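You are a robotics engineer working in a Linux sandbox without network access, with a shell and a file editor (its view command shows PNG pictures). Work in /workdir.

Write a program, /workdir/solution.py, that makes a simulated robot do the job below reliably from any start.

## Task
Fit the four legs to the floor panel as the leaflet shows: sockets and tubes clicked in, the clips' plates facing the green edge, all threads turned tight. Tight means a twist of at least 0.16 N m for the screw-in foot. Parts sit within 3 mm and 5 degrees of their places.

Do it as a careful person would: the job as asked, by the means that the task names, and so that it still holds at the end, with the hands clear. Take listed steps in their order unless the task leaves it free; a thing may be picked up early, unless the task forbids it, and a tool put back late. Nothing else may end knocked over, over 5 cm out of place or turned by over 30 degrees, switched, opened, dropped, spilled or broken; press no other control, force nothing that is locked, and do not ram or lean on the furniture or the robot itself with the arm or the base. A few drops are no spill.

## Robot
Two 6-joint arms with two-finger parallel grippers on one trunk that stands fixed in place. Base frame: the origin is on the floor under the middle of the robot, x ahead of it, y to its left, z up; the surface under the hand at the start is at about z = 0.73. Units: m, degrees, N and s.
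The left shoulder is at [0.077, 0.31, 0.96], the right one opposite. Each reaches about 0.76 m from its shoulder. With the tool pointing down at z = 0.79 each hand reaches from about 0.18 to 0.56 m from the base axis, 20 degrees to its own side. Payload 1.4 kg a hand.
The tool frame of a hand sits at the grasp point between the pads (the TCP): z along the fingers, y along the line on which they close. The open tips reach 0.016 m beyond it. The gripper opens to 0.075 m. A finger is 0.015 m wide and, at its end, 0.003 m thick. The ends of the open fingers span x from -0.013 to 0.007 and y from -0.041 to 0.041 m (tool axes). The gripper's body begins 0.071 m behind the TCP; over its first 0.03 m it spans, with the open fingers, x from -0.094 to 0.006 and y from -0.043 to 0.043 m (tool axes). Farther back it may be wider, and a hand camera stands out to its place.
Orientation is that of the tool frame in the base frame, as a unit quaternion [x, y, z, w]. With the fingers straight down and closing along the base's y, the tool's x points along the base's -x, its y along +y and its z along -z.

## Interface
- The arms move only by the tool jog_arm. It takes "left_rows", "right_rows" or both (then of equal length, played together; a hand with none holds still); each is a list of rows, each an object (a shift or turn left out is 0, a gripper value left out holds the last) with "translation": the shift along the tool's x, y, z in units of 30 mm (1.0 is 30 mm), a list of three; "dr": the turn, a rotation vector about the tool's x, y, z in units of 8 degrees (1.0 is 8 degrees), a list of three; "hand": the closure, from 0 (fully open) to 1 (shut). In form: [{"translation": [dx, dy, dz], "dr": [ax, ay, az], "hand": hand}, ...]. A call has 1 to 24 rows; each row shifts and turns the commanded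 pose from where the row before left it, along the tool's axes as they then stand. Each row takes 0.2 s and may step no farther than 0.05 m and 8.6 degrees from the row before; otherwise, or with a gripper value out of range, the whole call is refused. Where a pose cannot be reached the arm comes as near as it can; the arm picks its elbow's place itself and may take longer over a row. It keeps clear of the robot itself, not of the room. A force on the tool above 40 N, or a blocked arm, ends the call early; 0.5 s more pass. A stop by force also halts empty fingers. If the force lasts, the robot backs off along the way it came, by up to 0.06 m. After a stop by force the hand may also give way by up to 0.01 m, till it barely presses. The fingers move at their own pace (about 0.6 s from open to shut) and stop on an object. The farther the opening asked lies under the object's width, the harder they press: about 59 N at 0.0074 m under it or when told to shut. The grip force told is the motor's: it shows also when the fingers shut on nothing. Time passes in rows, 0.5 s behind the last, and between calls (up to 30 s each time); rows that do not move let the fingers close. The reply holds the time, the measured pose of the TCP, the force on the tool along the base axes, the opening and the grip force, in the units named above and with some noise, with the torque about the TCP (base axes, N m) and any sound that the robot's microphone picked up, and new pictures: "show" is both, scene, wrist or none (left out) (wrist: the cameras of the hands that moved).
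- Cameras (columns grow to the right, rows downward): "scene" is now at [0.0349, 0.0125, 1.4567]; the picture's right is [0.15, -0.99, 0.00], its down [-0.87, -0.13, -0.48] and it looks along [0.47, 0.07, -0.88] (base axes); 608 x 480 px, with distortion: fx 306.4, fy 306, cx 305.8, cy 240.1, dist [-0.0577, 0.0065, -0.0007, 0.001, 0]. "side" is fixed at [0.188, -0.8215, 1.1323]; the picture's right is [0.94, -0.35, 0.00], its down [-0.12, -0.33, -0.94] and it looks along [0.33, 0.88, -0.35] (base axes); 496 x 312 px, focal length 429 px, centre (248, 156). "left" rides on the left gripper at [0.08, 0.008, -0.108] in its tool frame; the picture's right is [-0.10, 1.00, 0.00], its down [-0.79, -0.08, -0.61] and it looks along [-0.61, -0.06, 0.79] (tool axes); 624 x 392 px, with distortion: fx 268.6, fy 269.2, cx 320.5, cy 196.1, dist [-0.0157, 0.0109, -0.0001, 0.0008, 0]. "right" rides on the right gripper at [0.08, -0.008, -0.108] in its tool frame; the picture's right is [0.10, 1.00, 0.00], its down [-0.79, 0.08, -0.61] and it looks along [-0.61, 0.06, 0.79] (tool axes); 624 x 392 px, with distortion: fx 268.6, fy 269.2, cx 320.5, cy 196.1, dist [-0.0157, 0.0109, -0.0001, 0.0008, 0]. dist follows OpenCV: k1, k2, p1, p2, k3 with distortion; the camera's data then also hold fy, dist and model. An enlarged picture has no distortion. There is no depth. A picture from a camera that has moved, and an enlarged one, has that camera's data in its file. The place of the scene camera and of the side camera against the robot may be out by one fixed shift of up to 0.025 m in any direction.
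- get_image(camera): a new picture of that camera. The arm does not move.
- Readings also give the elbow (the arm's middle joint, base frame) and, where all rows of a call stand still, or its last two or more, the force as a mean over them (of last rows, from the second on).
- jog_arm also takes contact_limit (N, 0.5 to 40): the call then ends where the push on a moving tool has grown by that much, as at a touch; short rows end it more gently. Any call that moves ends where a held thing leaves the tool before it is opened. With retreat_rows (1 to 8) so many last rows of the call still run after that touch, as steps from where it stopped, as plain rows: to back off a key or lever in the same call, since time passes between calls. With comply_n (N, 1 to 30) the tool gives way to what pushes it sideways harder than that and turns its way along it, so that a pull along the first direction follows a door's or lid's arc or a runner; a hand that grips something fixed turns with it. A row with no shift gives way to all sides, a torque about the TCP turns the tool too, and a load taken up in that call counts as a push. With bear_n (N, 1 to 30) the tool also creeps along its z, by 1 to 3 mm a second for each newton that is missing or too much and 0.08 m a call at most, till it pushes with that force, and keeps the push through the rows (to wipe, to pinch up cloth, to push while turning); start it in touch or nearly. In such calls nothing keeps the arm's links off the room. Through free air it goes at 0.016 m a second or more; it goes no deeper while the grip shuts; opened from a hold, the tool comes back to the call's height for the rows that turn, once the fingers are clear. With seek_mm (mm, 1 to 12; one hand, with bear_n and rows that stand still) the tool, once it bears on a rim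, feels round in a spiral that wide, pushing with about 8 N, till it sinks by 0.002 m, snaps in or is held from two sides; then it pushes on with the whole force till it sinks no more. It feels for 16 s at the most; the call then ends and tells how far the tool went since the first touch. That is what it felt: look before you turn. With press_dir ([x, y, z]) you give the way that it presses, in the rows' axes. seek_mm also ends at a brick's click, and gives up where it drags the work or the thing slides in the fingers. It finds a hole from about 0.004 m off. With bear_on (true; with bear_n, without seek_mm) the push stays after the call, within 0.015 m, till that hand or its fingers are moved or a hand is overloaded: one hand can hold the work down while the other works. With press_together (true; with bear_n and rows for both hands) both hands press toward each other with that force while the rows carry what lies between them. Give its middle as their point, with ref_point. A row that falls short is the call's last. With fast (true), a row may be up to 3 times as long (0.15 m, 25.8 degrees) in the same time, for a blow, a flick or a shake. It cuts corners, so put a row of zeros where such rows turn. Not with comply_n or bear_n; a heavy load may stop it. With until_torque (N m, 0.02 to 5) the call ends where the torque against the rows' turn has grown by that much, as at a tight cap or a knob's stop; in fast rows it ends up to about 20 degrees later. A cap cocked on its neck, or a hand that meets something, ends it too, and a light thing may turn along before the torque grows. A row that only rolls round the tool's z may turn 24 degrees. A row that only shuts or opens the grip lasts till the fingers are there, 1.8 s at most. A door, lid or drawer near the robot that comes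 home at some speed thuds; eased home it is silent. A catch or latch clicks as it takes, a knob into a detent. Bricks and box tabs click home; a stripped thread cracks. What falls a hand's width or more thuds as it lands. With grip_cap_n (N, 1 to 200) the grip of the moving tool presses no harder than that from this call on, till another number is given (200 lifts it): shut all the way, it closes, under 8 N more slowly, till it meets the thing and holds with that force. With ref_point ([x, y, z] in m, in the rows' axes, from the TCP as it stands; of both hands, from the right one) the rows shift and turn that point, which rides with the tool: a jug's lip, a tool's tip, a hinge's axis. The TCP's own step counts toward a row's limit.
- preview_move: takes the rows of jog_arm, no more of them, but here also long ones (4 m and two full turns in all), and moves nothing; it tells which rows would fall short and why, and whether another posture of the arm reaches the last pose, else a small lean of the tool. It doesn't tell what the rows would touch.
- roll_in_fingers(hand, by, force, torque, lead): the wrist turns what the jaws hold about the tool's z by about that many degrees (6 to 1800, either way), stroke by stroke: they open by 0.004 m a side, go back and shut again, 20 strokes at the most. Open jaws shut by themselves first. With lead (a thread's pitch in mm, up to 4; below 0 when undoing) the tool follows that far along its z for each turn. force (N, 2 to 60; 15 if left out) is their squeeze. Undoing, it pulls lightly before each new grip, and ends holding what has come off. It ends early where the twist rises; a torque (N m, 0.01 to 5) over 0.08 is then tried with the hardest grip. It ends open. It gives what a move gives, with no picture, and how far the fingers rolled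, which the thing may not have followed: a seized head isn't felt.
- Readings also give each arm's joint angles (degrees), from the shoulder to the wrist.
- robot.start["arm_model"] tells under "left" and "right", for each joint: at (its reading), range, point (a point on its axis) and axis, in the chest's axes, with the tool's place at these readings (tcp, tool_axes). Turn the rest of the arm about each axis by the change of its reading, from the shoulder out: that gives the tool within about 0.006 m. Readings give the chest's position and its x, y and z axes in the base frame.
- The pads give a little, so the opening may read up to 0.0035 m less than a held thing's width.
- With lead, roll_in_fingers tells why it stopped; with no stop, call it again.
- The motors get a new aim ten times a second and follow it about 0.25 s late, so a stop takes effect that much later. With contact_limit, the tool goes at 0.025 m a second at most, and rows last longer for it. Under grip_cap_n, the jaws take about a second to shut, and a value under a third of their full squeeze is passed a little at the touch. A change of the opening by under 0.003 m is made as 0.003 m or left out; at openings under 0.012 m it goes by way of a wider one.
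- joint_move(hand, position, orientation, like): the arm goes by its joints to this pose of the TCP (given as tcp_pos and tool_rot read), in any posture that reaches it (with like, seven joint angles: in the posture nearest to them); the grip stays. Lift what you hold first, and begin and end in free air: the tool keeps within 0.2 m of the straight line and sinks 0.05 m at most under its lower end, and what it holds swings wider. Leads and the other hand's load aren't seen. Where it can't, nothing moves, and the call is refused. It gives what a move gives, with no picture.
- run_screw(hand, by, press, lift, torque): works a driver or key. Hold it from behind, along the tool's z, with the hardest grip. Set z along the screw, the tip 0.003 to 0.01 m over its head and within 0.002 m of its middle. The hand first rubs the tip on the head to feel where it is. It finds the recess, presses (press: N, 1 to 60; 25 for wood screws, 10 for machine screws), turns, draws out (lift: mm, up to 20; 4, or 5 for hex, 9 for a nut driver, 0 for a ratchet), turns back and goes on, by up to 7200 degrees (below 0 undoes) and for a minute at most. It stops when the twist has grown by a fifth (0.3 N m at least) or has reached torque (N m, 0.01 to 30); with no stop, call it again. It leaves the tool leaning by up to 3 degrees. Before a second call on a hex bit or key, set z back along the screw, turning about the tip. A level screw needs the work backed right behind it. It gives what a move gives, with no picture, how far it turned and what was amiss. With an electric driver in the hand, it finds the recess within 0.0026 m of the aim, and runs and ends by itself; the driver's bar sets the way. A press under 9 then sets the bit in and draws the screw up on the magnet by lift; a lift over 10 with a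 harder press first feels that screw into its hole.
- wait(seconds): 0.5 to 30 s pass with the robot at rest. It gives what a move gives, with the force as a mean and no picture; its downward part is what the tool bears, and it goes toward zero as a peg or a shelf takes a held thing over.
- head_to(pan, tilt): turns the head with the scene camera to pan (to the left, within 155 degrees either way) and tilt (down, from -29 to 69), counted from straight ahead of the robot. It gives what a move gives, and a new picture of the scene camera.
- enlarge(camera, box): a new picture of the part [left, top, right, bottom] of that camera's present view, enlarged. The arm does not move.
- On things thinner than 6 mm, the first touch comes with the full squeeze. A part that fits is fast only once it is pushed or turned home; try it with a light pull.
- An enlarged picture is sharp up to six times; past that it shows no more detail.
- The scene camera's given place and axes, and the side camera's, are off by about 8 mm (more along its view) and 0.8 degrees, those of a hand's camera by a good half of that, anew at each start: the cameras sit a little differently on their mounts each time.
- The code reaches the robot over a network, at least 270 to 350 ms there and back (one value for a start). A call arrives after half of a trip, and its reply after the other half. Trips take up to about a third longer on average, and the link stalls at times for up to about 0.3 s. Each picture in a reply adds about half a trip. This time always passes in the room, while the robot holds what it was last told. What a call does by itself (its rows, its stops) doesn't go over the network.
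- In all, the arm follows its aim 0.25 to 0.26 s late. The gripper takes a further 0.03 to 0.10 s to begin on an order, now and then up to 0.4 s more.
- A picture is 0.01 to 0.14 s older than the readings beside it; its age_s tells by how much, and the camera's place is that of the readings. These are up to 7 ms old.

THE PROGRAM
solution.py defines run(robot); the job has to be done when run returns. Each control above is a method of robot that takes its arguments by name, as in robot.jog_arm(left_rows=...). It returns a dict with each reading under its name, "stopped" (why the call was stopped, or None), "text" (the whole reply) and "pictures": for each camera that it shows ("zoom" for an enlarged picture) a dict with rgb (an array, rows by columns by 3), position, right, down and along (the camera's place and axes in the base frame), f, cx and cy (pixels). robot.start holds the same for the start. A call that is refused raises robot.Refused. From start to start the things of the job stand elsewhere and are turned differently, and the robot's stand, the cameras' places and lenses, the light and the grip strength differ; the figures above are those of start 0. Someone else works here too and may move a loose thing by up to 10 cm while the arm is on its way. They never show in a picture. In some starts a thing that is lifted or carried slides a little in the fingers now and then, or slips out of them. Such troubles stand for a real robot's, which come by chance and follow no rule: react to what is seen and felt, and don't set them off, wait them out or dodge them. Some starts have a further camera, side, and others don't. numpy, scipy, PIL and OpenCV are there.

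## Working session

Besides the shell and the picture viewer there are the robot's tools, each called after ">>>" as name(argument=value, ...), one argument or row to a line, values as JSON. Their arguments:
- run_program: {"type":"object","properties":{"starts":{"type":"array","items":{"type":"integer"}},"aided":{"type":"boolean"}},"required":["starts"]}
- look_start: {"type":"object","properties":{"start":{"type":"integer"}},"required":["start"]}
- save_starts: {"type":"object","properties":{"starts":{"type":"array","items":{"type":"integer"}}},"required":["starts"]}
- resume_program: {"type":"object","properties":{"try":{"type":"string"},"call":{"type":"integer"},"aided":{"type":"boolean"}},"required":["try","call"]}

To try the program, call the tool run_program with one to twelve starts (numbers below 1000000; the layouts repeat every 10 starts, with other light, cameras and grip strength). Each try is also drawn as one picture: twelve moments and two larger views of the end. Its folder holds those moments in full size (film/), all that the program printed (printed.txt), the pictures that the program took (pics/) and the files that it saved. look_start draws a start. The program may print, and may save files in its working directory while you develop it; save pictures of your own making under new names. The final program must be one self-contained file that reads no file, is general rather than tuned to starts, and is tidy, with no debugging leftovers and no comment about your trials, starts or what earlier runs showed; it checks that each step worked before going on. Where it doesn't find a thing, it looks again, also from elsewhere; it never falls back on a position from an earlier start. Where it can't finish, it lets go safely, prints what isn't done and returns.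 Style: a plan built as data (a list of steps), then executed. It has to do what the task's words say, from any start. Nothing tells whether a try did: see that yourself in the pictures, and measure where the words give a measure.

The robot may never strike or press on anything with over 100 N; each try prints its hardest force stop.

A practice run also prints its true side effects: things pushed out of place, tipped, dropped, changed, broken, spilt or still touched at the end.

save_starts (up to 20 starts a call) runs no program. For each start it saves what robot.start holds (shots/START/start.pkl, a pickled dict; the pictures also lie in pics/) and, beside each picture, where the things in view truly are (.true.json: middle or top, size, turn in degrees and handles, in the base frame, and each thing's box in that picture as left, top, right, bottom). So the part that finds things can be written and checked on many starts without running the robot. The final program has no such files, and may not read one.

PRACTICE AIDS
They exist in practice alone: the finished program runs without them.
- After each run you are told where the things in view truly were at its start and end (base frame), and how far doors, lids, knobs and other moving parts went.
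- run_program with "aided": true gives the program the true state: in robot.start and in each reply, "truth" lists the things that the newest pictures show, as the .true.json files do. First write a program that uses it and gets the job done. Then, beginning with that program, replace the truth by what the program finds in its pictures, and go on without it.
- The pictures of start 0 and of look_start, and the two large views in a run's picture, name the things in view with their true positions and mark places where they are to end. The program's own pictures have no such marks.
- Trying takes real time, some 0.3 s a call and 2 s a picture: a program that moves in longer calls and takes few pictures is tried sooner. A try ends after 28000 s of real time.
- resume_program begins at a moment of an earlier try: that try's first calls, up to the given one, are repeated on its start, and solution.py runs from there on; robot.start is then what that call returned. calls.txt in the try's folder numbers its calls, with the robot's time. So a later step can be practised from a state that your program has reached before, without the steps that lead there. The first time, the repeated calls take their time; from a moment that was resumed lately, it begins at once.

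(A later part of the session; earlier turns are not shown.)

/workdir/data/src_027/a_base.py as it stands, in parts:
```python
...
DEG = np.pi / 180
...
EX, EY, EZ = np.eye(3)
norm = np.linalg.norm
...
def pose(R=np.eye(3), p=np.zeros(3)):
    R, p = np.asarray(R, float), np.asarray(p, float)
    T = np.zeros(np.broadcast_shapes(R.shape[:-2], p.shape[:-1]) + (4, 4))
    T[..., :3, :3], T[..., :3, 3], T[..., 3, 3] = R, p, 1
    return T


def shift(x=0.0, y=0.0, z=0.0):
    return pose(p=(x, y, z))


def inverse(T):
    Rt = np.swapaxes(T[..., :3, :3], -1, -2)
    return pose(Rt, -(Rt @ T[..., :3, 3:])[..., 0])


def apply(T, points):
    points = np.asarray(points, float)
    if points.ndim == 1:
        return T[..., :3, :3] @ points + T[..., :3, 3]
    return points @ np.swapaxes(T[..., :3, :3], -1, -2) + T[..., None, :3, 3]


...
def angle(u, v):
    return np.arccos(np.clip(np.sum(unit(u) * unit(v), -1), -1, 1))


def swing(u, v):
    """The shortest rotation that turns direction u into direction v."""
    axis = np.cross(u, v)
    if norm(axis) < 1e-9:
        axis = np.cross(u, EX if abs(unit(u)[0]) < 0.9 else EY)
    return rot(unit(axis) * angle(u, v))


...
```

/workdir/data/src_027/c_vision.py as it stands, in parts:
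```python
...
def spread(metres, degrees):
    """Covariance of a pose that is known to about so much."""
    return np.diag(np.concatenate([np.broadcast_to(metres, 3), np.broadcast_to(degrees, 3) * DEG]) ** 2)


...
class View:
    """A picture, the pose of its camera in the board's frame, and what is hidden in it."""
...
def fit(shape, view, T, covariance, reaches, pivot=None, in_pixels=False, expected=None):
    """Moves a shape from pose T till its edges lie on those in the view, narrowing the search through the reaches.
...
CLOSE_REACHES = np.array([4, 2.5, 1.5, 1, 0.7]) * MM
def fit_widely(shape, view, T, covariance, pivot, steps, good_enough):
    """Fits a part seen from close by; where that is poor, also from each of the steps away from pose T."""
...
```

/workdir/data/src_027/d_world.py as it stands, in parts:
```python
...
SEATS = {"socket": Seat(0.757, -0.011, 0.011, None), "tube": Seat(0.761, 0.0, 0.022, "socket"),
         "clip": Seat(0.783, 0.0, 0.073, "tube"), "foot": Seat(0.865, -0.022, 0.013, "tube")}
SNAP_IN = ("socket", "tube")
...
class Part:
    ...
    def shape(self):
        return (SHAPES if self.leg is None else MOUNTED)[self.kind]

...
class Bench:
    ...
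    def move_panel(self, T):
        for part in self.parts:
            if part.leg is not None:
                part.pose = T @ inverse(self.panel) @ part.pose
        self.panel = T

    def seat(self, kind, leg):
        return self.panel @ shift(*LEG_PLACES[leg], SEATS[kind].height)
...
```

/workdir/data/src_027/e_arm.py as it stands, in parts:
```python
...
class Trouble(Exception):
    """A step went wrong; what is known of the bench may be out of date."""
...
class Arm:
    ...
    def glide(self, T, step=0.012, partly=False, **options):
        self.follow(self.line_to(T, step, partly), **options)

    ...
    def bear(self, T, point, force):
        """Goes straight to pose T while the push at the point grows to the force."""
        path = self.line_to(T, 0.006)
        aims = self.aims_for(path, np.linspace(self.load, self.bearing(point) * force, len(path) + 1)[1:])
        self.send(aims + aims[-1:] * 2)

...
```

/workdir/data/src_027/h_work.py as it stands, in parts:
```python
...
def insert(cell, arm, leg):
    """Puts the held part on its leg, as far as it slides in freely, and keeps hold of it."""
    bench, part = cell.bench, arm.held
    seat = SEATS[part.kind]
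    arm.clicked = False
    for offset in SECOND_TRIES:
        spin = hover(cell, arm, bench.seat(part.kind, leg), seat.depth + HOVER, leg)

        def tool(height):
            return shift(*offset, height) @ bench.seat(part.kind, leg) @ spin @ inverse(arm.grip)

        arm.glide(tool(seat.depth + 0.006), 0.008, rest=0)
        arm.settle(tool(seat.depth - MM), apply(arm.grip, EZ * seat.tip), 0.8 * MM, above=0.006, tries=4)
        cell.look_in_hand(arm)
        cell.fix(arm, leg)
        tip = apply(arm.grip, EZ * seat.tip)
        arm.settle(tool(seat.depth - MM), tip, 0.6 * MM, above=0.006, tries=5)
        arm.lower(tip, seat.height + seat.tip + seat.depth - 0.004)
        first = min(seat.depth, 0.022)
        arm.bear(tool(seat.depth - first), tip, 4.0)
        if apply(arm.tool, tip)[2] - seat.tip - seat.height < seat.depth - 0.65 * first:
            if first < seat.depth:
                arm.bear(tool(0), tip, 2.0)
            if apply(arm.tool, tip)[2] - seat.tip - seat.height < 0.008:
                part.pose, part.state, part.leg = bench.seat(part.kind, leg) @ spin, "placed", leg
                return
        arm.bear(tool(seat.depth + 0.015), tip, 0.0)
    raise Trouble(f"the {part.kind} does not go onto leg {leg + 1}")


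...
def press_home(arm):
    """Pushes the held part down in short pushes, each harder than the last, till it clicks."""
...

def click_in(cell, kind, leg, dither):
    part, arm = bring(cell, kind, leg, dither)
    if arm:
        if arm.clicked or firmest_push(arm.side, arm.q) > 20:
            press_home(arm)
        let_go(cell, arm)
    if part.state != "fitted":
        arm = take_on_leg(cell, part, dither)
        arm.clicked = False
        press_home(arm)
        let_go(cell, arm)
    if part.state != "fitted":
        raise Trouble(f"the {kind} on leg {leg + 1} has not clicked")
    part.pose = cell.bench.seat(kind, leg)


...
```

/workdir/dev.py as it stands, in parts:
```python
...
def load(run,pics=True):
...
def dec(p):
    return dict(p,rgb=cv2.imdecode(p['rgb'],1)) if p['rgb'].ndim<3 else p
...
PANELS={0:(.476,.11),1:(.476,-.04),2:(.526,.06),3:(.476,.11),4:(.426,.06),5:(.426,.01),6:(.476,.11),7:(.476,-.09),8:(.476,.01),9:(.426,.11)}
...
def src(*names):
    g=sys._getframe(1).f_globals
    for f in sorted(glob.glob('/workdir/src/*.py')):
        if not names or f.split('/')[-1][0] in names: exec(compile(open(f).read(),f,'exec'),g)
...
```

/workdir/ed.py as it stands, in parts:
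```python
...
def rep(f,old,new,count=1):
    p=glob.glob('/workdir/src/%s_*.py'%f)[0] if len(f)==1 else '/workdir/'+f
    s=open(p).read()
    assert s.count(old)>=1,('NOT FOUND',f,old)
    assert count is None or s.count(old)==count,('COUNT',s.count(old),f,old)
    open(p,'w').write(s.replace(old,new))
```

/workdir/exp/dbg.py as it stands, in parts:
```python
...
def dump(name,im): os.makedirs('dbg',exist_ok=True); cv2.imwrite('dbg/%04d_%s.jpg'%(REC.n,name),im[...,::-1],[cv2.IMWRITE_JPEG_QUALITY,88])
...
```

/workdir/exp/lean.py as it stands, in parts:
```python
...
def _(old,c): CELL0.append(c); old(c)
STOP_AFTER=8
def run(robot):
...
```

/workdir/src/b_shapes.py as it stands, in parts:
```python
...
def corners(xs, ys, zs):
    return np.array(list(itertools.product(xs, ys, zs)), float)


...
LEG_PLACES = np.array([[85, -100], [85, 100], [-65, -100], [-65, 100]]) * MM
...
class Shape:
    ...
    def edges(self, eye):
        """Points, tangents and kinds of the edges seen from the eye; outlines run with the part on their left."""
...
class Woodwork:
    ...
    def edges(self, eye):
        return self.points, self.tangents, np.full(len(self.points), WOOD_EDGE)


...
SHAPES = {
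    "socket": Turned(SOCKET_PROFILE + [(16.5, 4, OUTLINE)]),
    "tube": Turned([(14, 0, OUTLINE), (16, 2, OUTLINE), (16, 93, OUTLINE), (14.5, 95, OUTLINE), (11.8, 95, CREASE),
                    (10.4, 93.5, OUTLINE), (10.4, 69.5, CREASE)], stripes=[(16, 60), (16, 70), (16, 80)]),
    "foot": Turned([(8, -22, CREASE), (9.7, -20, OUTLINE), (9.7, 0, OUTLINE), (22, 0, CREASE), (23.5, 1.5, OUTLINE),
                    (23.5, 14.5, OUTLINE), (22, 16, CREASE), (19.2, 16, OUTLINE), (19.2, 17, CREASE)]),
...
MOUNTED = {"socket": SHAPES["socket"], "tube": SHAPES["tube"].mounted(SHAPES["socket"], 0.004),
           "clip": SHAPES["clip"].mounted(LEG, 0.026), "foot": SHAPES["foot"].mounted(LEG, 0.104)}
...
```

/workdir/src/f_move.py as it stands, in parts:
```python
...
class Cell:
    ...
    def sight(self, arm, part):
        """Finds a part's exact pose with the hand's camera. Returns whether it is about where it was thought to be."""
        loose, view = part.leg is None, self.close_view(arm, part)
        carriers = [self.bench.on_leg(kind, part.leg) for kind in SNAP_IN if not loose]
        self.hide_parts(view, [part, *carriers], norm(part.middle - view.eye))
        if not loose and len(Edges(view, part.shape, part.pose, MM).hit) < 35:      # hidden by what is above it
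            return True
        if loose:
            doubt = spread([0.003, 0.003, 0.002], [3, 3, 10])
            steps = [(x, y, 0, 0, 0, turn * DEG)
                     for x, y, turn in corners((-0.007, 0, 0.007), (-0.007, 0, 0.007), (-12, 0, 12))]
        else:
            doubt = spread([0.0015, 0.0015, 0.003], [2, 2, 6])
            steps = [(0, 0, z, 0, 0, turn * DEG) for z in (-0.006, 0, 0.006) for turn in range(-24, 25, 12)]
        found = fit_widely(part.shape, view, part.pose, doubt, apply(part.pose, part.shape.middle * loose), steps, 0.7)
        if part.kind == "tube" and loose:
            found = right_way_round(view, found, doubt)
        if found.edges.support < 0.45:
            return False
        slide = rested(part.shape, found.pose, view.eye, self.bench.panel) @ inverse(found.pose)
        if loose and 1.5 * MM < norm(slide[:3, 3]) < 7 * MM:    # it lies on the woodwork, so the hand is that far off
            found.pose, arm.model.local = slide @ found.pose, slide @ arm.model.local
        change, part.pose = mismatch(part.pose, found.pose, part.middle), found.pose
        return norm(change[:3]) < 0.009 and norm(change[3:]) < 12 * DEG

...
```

```bash
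cd /workdir
grep -n "MOUNTED" -A6 src/b_shapes.py | head -40; sed -n '/def seated/,/^    def /p' src/c_vision.py; cat > sg.py <<'E'
"""offline test of on-leg sights: sg.py runs..."""
from dev import *
import time
src()
KINDS={'leg socket':'socket','leg tube':'tube','plinth clip':'clip','screw-in foot':'foot'}
def cases(runs):
    out=[]
    for d in sorted(sum((glob.glob('runs/%s_start*'%r) for r in runs),[])):
        run=d.split('/')[1]; s=int(run.split('start')[1])%10; O=np.array([PANELS[s][0]-.001,PANELS[s][1],0]); pic=tr=None
        for n,nm,k,r in load(run,False):
            if r.get('truth') and r.get('pictures'): tr=r['truth']
            if nm=='enlarge': pic=r['pictures']['zoom']
            if nm=='note' and k['tag']=='sight' and r['kind']!='clip':
                b=r['before']
                if b[2,2]>.98 and norm(LEG_PLACES-b[:2,3],axis=1).min()<.014 and abs(b[2,3]-SEATS[r['kind']].height)<.015:
                    m=apply(b,SHAPES[r['kind']].middle)
                    t=min([t for t in tr if KINDS.get(t['name'])==r['kind']],key=lambda t:norm(np.array(t['centre'])-O-m))
                    out.append(dict(run=run,n=n,kind=r['kind'],before=b,camera=r['camera'],hidden=r['hidden'],pic=pic,centre=np.array(t['centre'])-O,tilt=t['tilt'],old=r['pose']))
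    return out
if __name__=='__main__':
    C=cases(sys.argv[1:]); pickle.dump(C,open('data/onleg.pkl','wb')); print(len(C),{k:sum(c['kind']==k for c in C) for k in SEATS})
E
python sg.py 022 024 025 026 027 030
```

```text
191:MOUNTED = {"socket": SHAPES["socket"], "tube": SHAPES["tube"].mounted(SHAPES["socket"], 0.004),
192-           "clip": SHAPES["clip"].mounted(LEG, 0.026), "foot": SHAPES["foot"].mounted(LEG, 0.104)}
193-FIXTURE_EDGES = Woodwork(RACKS, RACK_HOLES, BOARD)
194-PANEL_EDGES = Woodwork([PANEL], PANEL_HOLES)
195-
196-
197-def ground(points, panel=np.eye(4), slack=0.0, holes=False):
    def seated(self, kind, seat):
        """How well, and just where, a part of this kind shows at its seat on a leg."""
        shape = MOUNTED[kind]
        starts = {"clip": [seat @ pose(R) for R in spun(EX * 0, 24)],
                  "foot": [shift(0, 0, -down * MM) @ seat for down in (0, 3, 6, 9)]}.get(kind, [seat])
        doubt = spread([0.7 * MM, 0.7 * MM, 1.5 * MM], [1, 1, 6])
        fits = [fit(shape, self.view, T, doubt, np.array([3, 2, 1.2, 1]) * MM) for T in starts]
        return max((Guess(kind, found.pose, True, score=self.score(shape, found)) for found in fits), key=by_score)

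    def _explain(self, seed):Traceback (most recent call last):
  File "/workdir/sg.py", line 21, in <module>
    C=cases(sys.argv[1:]); pickle.dump(C,open('data/onleg.pkl','wb')); print(len(C),{k:sum(c['kind']==k for c in C) for k in SEATS})
  File "/workdir/sg.py", line 10, in cases
    for n,nm,k,r in load(run,False):
                    ~~~~^^^^^^^^^^^
  File "/workdir/dev.py", line 5, in load
    f=open(run+'/log.pkl','rb'); out=[]
FileNotFoundError: [Errno 2] No such file or directory: 'runs/022_start18/log.pkl'
```

```bash
cd /workdir && ls runs/*/log.pkl | tr '\n' ' '; df -h . | tail -1; python sg.py 026 027 030 && cat > sg2.py <<'E'
from dev import *
import time
src()
C=pickle.load(open('data/onleg.pkl','rb'))
def view(c):
    v=View(dec(c['pic']),c['camera']); v.hidden=np.unpackbits(c['hidden'])[:v.hidden.size].reshape(v.hidden.shape); return v
for c in C:
    v=view(c); sh=MOUNTED[c['kind']]; doubt=spread([0.0015, 0.0015, 0.003], [2, 2, 6]); piv=c['before'][:3,3]
    def show(f): return 'sup %.2f/%3d err %-18s tilt %4.1f'%(f.edges.support,len(f.edges.hit),np.round((apply(f.pose,sh.middle)-c['centre'])*1e3,1),angle(f.pose[:3,2],EZ)/DEG)
    f0=fit(sh,v,c['before'],doubt,CLOSE_REACHES,piv); t=time.time()
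    steps=[(0,0,z,a*DEG,b*DEG,0) for z,a,b in corners((-0.006,0,0.006,0.012),(-6,0,6),(-6,0,6))]
    f1=fit_widely(sh,v,c['before'],doubt,piv,steps,0.8)
    if c['kind']!='foot' or f0.edges.support<.8: print(c['run'],'%4d'%c['n'],c['kind'][:4],'true z %.0f tilt %d'%(c['centre'][2]*1e3,c['tilt']),'|',show(f0),'|',show(f1) if not np.allclose(f1.pose,f0.pose) else 'same','%.1fs'%(time.time()-t))
E
python sg2.py
```

```text
runs/004_start0/log.pkl runs/004_start1/log.pkl runs/004_start2/log.pkl runs/005_start3/log.pkl runs/005_start4/log.pkl runs/005_start5/log.pkl runs/005_start6/log.pkl runs/005_start7/log.pkl runs/005_start8/log.pkl runs/005_start9/log.pkl runs/006_start7/log.pkl runs/007_start6/log.pkl runs/008_start14/log.pkl runs/008_start24/log.pkl runs/008_start4/log.pkl runs/009_start4/log.pkl runs/010_start8/log.pkl runs/011_start8/log.pkl runs/012_start4/log.pkl runs/013_start4/log.pkl runs/014_start4/log.pkl runs/015_start4/log.pkl runs/016_start4/log.pkl runs/017_start0/log.pkl runs/017_start2/log.pkl runs/017_start4/log.pkl runs/017_start7/log.pkl runs/018_start7/log.pkl runs/019_start7/log.pkl runs/020_start10/log.pkl runs/020_start11/log.pkl runs/020_start12/log.pkl runs/020_start13/log.pkl runs/021_start12/log.pkl runs/022_start15/log.pkl runs/022_start16/log.pkl runs/022_start17/log.pkl runs/022_start19/log.pkl runs/022_start34/log.pkl runs/023_start9/log.pkl runs/024_start40/log.pkl runs/024_start41/log.pkl runs/024_start42/log.pkl runs/024_start43/log.pkl runs/024_start45/log.pkl runs/024_start46/log.pkl runs/024_start47/log.pkl runs/024_start48/log.pkl runs/025_start51/log.pkl runs/025_start52/log.pkl runs/025_start54/log.pkl runs/025_start55/log.pkl runs/025_start56/log.pkl runs/025_start57/log.pkl runs/025_start58/log.pkl runs/025_start59/log.pkl runs/026_start60/log.pkl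 runs/026_start63/log.pkl runs/026_start64/log.pkl runs/026_start65/log.pkl runs/026_start66/log.pkl runs/026_start67/log.pkl runs/026_start68/log.pkl runs/026_start69/log.pkl runs/027_start70/log.pkl runs/027_start71/log.pkl runs/027_start72/log.pkl runs/027_start73/log.pkl runs/027_start74/log.pkl runs/027_start76/log.pkl runs/027_start78/log.pkl runs/027_start79/log.pkl runs/030_start2342/log.pkl /dev/vda        252G  5.5G   76G   7% /
78 {'socket': 0, 'tube': 13, 'clip': 0, 'foot': 65}
026_start60  220 tube true z 810 tilt 0 | sup 0.89/130 err [ 0.9 -0.7 -0.5]   tilt  0.1 | same 0.0s
026_start60  537 foot true z 863 tilt 0 | sup 0.77/128 err [-0.6  0.8 -0.2]   tilt  0.2 | same 0.5s
026_start63  254 tube true z 810 tilt 0 | sup 0.88/135 err [ 0.3  0.5 -0.1]   tilt  0.3 | same 0.0s
026_start64  251 tube true z 810 tilt 0 | sup 0.90/142 err [-0.4  0.6  0.2]   tilt  0.7 | same 0.0s
026_start64  298 tube true z 810 tilt 0 | sup 0.92/139 err [-0.2  0.5 -0.7]   tilt  0.6 | same 0.0s
026_start64  500 foot true z 863 tilt 0 | sup 0.71/129 err [-1.   0.8  0.5]   tilt  0.7 | same 0.6s
026_start66  693 foot true z 863 tilt 0 | sup 0.76/128 err [-2.   0.2  0.5]   tilt  0.2 | same 0.6s
026_start66  814 foot true z 863 tilt 0 | sup 0.77/129 err [-1.2  0.1 -0.2]   tilt  0.2 | same 0.5s
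026_start69  229 tube true z 810 tilt 0 | sup 0.89/136 err [ 0.8 -0.1 -0.4]   tilt  0.1 | same 0.0s
026_start69  572 foot true z 863 tilt 0 | sup 0.74/131 err [-2.3  1.8  1.7]   tilt  0.8 | same 0.6s
027_start70  229 tube true z 810 tilt 0 | sup 0.86/130 err [ 0.5 -0.6 -0.7]   tilt  0.1 | same 0.0s
027_start70  543 foot true z 863 tilt 0 | sup 0.73/128 err [-1.8  0.8  0.6]   tilt  0.0 | same 0.5s
027_start70  649 foot true z 863 tilt 0 | sup 0.72/128 err [ 0.8  0.3 -0.8]   tilt  0.9 | same 0.6s
027_start70  758 foot true z 863 tilt 0 | sup 0.77/126 err [-1.1  0.4  0.5]   tilt  0.3 | same 0.6s
027_start71  334 tube true z 810 tilt 0 | sup 0.90/135 err [-0.7  0.1 -0.4]   tilt  0.3 | same 0.0s
027_start72  790 foot true z 863 tilt 0 | sup 0.80/126 err [-1.9  0.3  1. ]   tilt  0.6 | same 0.6s
027_start73  645 foot true z 863 tilt 0 | sup 0.74/130 err [-0.7  0.5 -0.6]   tilt  0.8 | same 0.5s
027_start74  496 foot true z 863 tilt 0 | sup 0.68/130 err [-0.9  0.   0.8]   tilt  0.8 | same 0.5s
027_start76  292 tube true z 810 tilt 0 | sup 0.93/134 err [-0.2 -0.3 -0.7]   tilt  0.4 | same 0.0s
027_start76  748 foot true z 863 tilt 0 | sup 0.73/129 err [-0.9  0.3 -0.3]   tilt  0.5 | same 0.5s
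027_start79  232 tube true z 810 tilt 0 | sup 0.92/134 err [-0.1  1.7  0.2]   tilt  0.1 | same 0.0s
027_start79  578 foot true z 863 tilt 0 | sup 0.73/129 err [-1.2  0.6  0.8]   tilt  0.7 | same 0.5s
030_start2342   69 tube true z 819 tilt 8 | sup 0.53/133 err [ -3.1   0.8 -13.2] tilt  2.6 | sup 0.86/124 err [ 0.7 -0.3 -1. ]   tilt  7.9 0.7s
030_start2342   85 tube true z 819 tilt 8 | sup 0.53/133 err [ -3.6   0.8 -14.4] tilt  3.7 | sup 0.83/124 err [ 0.5 -0.4 -1.1]   tilt  7.8 0.7s
030_start2342  130 tube true z 818 tilt 7 | sup 0.44/126 err [ -3.3   1.  -12.7] tilt  1.2 | sup 0.87/126 err [ 1.4  0.4 -0.5]   tilt  6.2 0.8s
030_start2342  146 tube true z 818 tilt 7 | sup 0.60/137 err [ -1.1   0.7 -17.3] tilt  3.0 | sup 0.87/132 err [ 0.6  0.4 -0.8]   tilt  6.7 0.8s
```

```bash
cd /workdir && cp -r src data/src_v2 && python - <<'E'
from ed import rep
rep('f','''            doubt = spread([0.0015, 0.0015, 0.003], [2, 2, 6])
            steps = [(0, 0, z, 0, 0, turn * DEG) for z in (-0.006, 0, 0.006) for turn in range(-24, 25, 12)]
        found = fit_widely(part.shape, view, part.pose, doubt, apply(part.pose, part.shape.middle * loose), steps, 0.7)
''','''            doubt = spread([0.0015, 0.0015, 0.003], [2, 2, 6])
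            turns = corners((-6, 0, 6), (-6, 0, 6), [0]) if part.shape.round else corners([0], [0], range(-24, 25, 12))
            steps = [(0, 0, z, *turn * DEG) for z in (-0.006, 0, 0.006, 0.012) for turn in turns]
        found = fit_widely(part.shape, view, part.pose, doubt, apply(part.pose, part.shape.middle * loose), steps,
                           0.8 if not loose and part.kind in SNAP_IN else 0.7)
''')
rep('h','''    if part.leg is not None:
        raise Trouble(f"the {part.kind} is not on leg {part.leg + 1} as it should be")
    if part.pose is before:
        cell.bench.parts.remove(part)
''','''    if part.leg is not None and (part.pose is before or part.kind == "foot"):
        raise Trouble(f"the {part.kind} is not on leg {part.leg + 1} as it should be")
    if part.pose is before:
        cell.bench.parts.remove(part)
''')
rep('h','''def click_in(cell, kind, leg, dither):
''','''def set_straight(cell, arm):
    """Rights the held part where it leans in its seat, since it would wedge under a push, and lets it down."""
    part, now = arm.held, arm.tool @ arm.grip
    if angle(now[:3, 2], EZ) > 2 * DEG:
        seat = cell.bench.seat(part.kind, part.leg)
        part.pose = pose(swing(now[:3, 2], EZ) @ now[:3, :3], seat[:3, 3])
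        tool = part.pose @ inverse(arm.grip)
        arm.glide(shift(0, 0, now[2, 3] - seat[2, 3]) @ tool, 0.003)
        arm.bear(tool, apply(arm.grip, EZ * SEATS[part.kind].tip), 4.0)


def click_in(cell, kind, leg, dither):
''')
rep('h','''        arm.clicked = False
        press_home(arm)
''','''        arm.clicked = False
        set_straight(cell, arm)
        press_home(arm)
''')
E
grep -n "def swing" -A8 src/a_base.py; grep -n "def corners" -A4 src/*.py; sed -i 's/^STOP_AFTER=8/STOP_AFTER=8\n@hook(None,"set_straight")\ndef _(old,c,arm):\n    tubes("before"); old(c,arm); tubes("after")/' exp/lean.py; ./mk.sh exp/lean.py && echo built
```

```text
80:def swing(u, v):
81-    """The shortest rotation that turns direction u into direction v."""
82-    axis = np.cross(u, v)
83-    if norm(axis) < 1e-9:
84-        axis = np.cross(u, EX if abs(unit(u)[0]) < 0.9 else EY)
85-    return rot(unit(axis) * angle(u, v))
86-
87-
88-def heading(azimuth):
src/b_shapes.py:5:def corners(xs, ys, zs):
src/b_shapes.py-6-    return np.array(list(itertools.product(xs, ys, zs)), float)
src/b_shapes.py-7-
src/b_shapes.py-8-
src/b_shapes.py-9-# --------------------------------------------------------------------------------------
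built
```

>>> resume_program(
  try="029_start2342",
  call=270,
  aided=true,
)

```text
start 2342: the program ran to its end; ended at 699 s after 95 calls; force stops 0; side effects: none; picture: runs/031_start2342/film.png
truly, at the start (base frame, m): plinth clip middle [0.636, 0.397, 0.748], turned -3.0 degrees; plinth clip middle [0.707, 0.329, 0.748], turned -3.0 degrees; leg socket middle [0.499, 0.461, 0.758], turned 10.0 degrees; leg tube middle [0.359, 0.122, 0.755], turned 16.0 degrees; screw-in foot middle [0.344, -0.122, 0.758], turned -130.0 degrees; leg socket middle [0.426, 0.249, 0.758], turned -1.0 degrees; leg tube middle [0.661, -0.291, 0.755], turned 2.0 degrees; screw-in foot middle [0.494, -0.411, 0.749], turned 35.0 degrees; leg socket middle [0.345, 0.416, 0.757], turned -127.0 degrees; leg tube middle [0.381, -0.301, 0.755], turned 94.0 degrees; screw-in foot middle [0.617, -0.356, 0.762], turned -72.0 degrees; leg socket middle [0.528, 0.252, 0.758], turned 107.0 degrees; leg tube middle [0.397, -0.349, 0.755], turned 88.0 degrees; screw-in foot middle [0.53, -0.172, 0.76], turned 162.0 degrees; leg kit board middle [0.525, 0.06, 0.747], turned -90.0 degrees; unit floor panel middle [0.526, 0.06, 0.748], turned -90.0 degrees
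truly, at the end (base frame, m): plinth clip middle [0.636, 0.397, 0.748], turned -3.0 degrees; plinth clip middle [0.707, 0.329, 0.748], turned -3.0 degrees; leg socket middle [0.46, 0.16, 0.765], turned -52.0 degrees; leg tube middle [0.61, 0.16, 0.809], turned -128.0 degrees; screw-in foot middle [0.344, -0.122, 0.758], turned -130.0 degrees; leg socket middle [0.61, -0.04, 0.765], turned -19.0 degrees; leg tube middle [0.66, -0.291, 0.755], turned 3.0 degrees; screw-in foot middle [0.494, -0.411, 0.749], turned 35.0 degrees; leg socket middle [0.46, -0.04, 0.765], turned 168.0 degrees; leg tube middle [0.61, -0.04, 0.809], turned 133.0 degrees; screw-in foot middle [0.62, -0.358, 0.76], turned -74.0 degrees; leg socket middle [0.61, 0.16, 0.765], turned 155.0 degrees; leg tube middle [0.46, -0.04, 0.809], turned 147.0 degrees; screw-in foot middle [0.531, -0.172, 0.759], turned 162.0 degrees
Not done: click in the tube of leg 4; slide a clip onto leg 3, its plate toward the green edge; slide a clip onto leg 4, its plate toward the green edge; screw in the foot of leg 1 till it is tight; screw in the foot of leg 2 till it is tight; screw in the foot of leg 3 till it is tight; screw in the foot of leg 4 till it is tight; park the hands and inspect the work.
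calls 92 time 698 cpu 30
```

```bash
cd /workdir && cp data/solution_v2.py solution.py; grep -vE "seated|found|missing \{\}|leg socket" runs/031_start2342/log.txt | sed -n '/STEP 8/,$p' | sed -E "s/ sd \([^)]*\)//; s/  +/ /g; s/'name': 'leg tube', //; s/'size': \[[^]]*\], //" | cut -c1-200; diff -r data/src_v2 src
```

```text
 54 635 STEP 8 click in the tube of leg 3 cpu 29 rss 305
 54 635 take tube (-64.4 -100.9 808.9) t2 right h77 lean 15
 59 650 fix r OK x1 0.90/231 0.96/48 surprise (0.1 0.2 -0.2|0.1 0.0 -0.0) panel (0.5 -0.2) -0.2
 60 650 sight tube False x41 sup 0.86/124 o0.85 c0.83 slide 0.0 moved (6.3 -1.1 8.5|1.1 6.6 -0.0) ERR(0.7 -0.3 -0.8) tilt 7.8/8
 60 650 REPLAN
 60 650 take tube (-59.3 -102.3 818.2) t8 right h77 lean 25
 61 653 fix r OK x1 0.85/218 0.91/45 surprise (-2.5 2.7 -0.4|-0.0 0.1 0.4) panel (0.2 -0.3) -0.3
 62 653 sight tube True x1 sup 0.87/124 o0.86 c0.83 slide 0.0 moved (0.6 0.4 0.3|0.0 0.1 0.0) ERR(0.9 0.1 -0.6) tilt 7.8/8
 67 662 shut w 0.031 off (0.1 0.1 -0.6|0.1 -0.1 -0.1)
 68 662 before {'centre': [0.465, -0.042, 0.819], 'yaw': 147.0, 'tilt': 8, 'foot_top_z': [0.769, 0.868]}
 70 667 bear 4 off (-1.2 1.8 0.2) turn 0.4 F [1.2, -0.1, 6.5] 
 71 667 after {'centre': [0.459, -0.041, 0.81], 'yaw': 147.0, 'tilt': 1, 'foot_top_z': [0.762, 0.858]}
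 72 669 push 12 tip (-2.2 1.4 -1.1) tilt (0.2 -0.2) F [0.3, 0.4, 16.2] w 0.031
 73 669 {'centre': [0.46, -0.04, 0.81], 'yaw': 147.0, 'tilt': 1, 'foot_top_z': [0.762, 0.857]}
 74 671 push 15 tip (-1.8 1.3 -1.3) tilt (0.1 -0.1) F [0.2, 0.7, 15.8] w 0.031
 75 671 {'centre': [0.46, -0.04, 0.81], 'yaw': 147.0, 'tilt': 1, 'foot_top_z': [0.762, 0.857]}
 76 673 push 18 tip (-1.9 1.1 -1.3) tilt (0.2 -0.1) F [-0.9, -1.4, 14.6] w 0.031
 77 673 {'centre': [0.46, -0.04, 0.81], 'yaw': 147.0, 'tilt': 1, 'foot_top_z': [0.762, 0.857]}
 78 676 push 20 tip (-2.0 1.2 -1.3) tilt (0.3 -0.1) F [-2.2, -2.5, 13.5] w 0.031
 79 676 {'centre': [0.46, -0.04, 0.81], 'yaw': 147.0, 'tilt': 0, 'foot_top_z': [0.762, 0.857]}
 80 678 push 23 tip (-1.6 1.7 -1.5) tilt (0.3 0.0) F [0.5, 1.6, 15.5] w 0.031
 81 678 {'centre': [0.46, -0.04, 0.81], 'yaw': 147.0, 'tilt': 0, 'foot_top_z': [0.762, 0.857]}
 82 681 push 26 snap
 82 681 push 26 tip (-2.1 1.0 -2.2) tilt (0.4 0.1) F [0.5, -0.2, 13.6] w 0.031
 83 681 {'centre': [0.46, -0.04, 0.809], 'yaw': 147.0, 'tilt': 0, 'foot_top_z': [0.761, 0.856]}
 84 683 push 12 tip (0.2 1.9 -0.5) tilt (-0.1 -0.0) F [0.3, 0.1, 4.8] w 0.031
 85 683 {'centre': [0.46, -0.04, 0.809], 'yaw': 147.0, 'tilt': 0, 'foot_top_z': [0.761, 0.856]}
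 85 683 pressed tube to 26 clicked True firmest 62
 88 689 TROUBLE Enough() f < execute < run
 92 698 END cpu 30
diff -r data/src_v2/f_move.py src/f_move.py
210,211c210,213
<             steps = [(0, 0, z, 0, 0, turn * DEG) for z in (-0.006, 0, 0.006) for turn in range(-24, 25, 12)]
<         found = fit_widely(part.shape, view, part.pose, doubt, apply(part.pose, part.shape.middle * loose), steps, 0.7)
---
>             turns = corners((-6, 0, 6), (-6, 0, 6), [0]) if part.shape.round else corners([0], [0], range(-24, 25, 12))
>             steps = [(0, 0, z, *turn * DEG) for z in (-0.006, 0, 0.006, 0.012) for turn in turns]
>         found = fit_widely(part.shape, view, part.pose, doubt, apply(part.pose, part.shape.middle * loose), steps,
>                            0.8 if not loose and part.kind in SNAP_IN else 0.7)
diff -r data/src_v2/h_work.py src/h_work.py
22c22
<     if part.leg is not None:
---
>     if part.leg is not None and (part.pose is before or part.kind == "foot"):
199a200,210
> def set_straight(cell, arm):
>     """Rights the held part where it leans in its seat, since it would wedge under a push, and lets it down."""
>     part, now = arm.held, arm.tool @ arm.grip
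>     if angle(now[:3, 2], EZ) > 2 * DEG:
>         seat = cell.bench.seat(part.kind, part.leg)
>         part.pose = pose(swing(now[:3, 2], EZ) @ now[:3, :3], seat[:3, 3])
>         tool = part.pose @ inverse(arm.grip)
>         arm.glide(shift(0, 0, now[2, 3] - seat[2, 3]) @ tool, 0.003)
>         arm.bear(tool, apply(arm.grip, EZ * SEATS[part.kind].tip), 4.0)
> 
> 
208a220
>         set_straight(cell, arm)
```

```bash
cd /workdir && cat src/*.py > solution.py && python -m py_compile solution.py && cp solution.py data/solution_v3.py && awk 'length>120' solution.py | wc -l && grep -nE "truth|open\(|pickle|/workdir" solution.py | wc -l
```

```text
0
0
```

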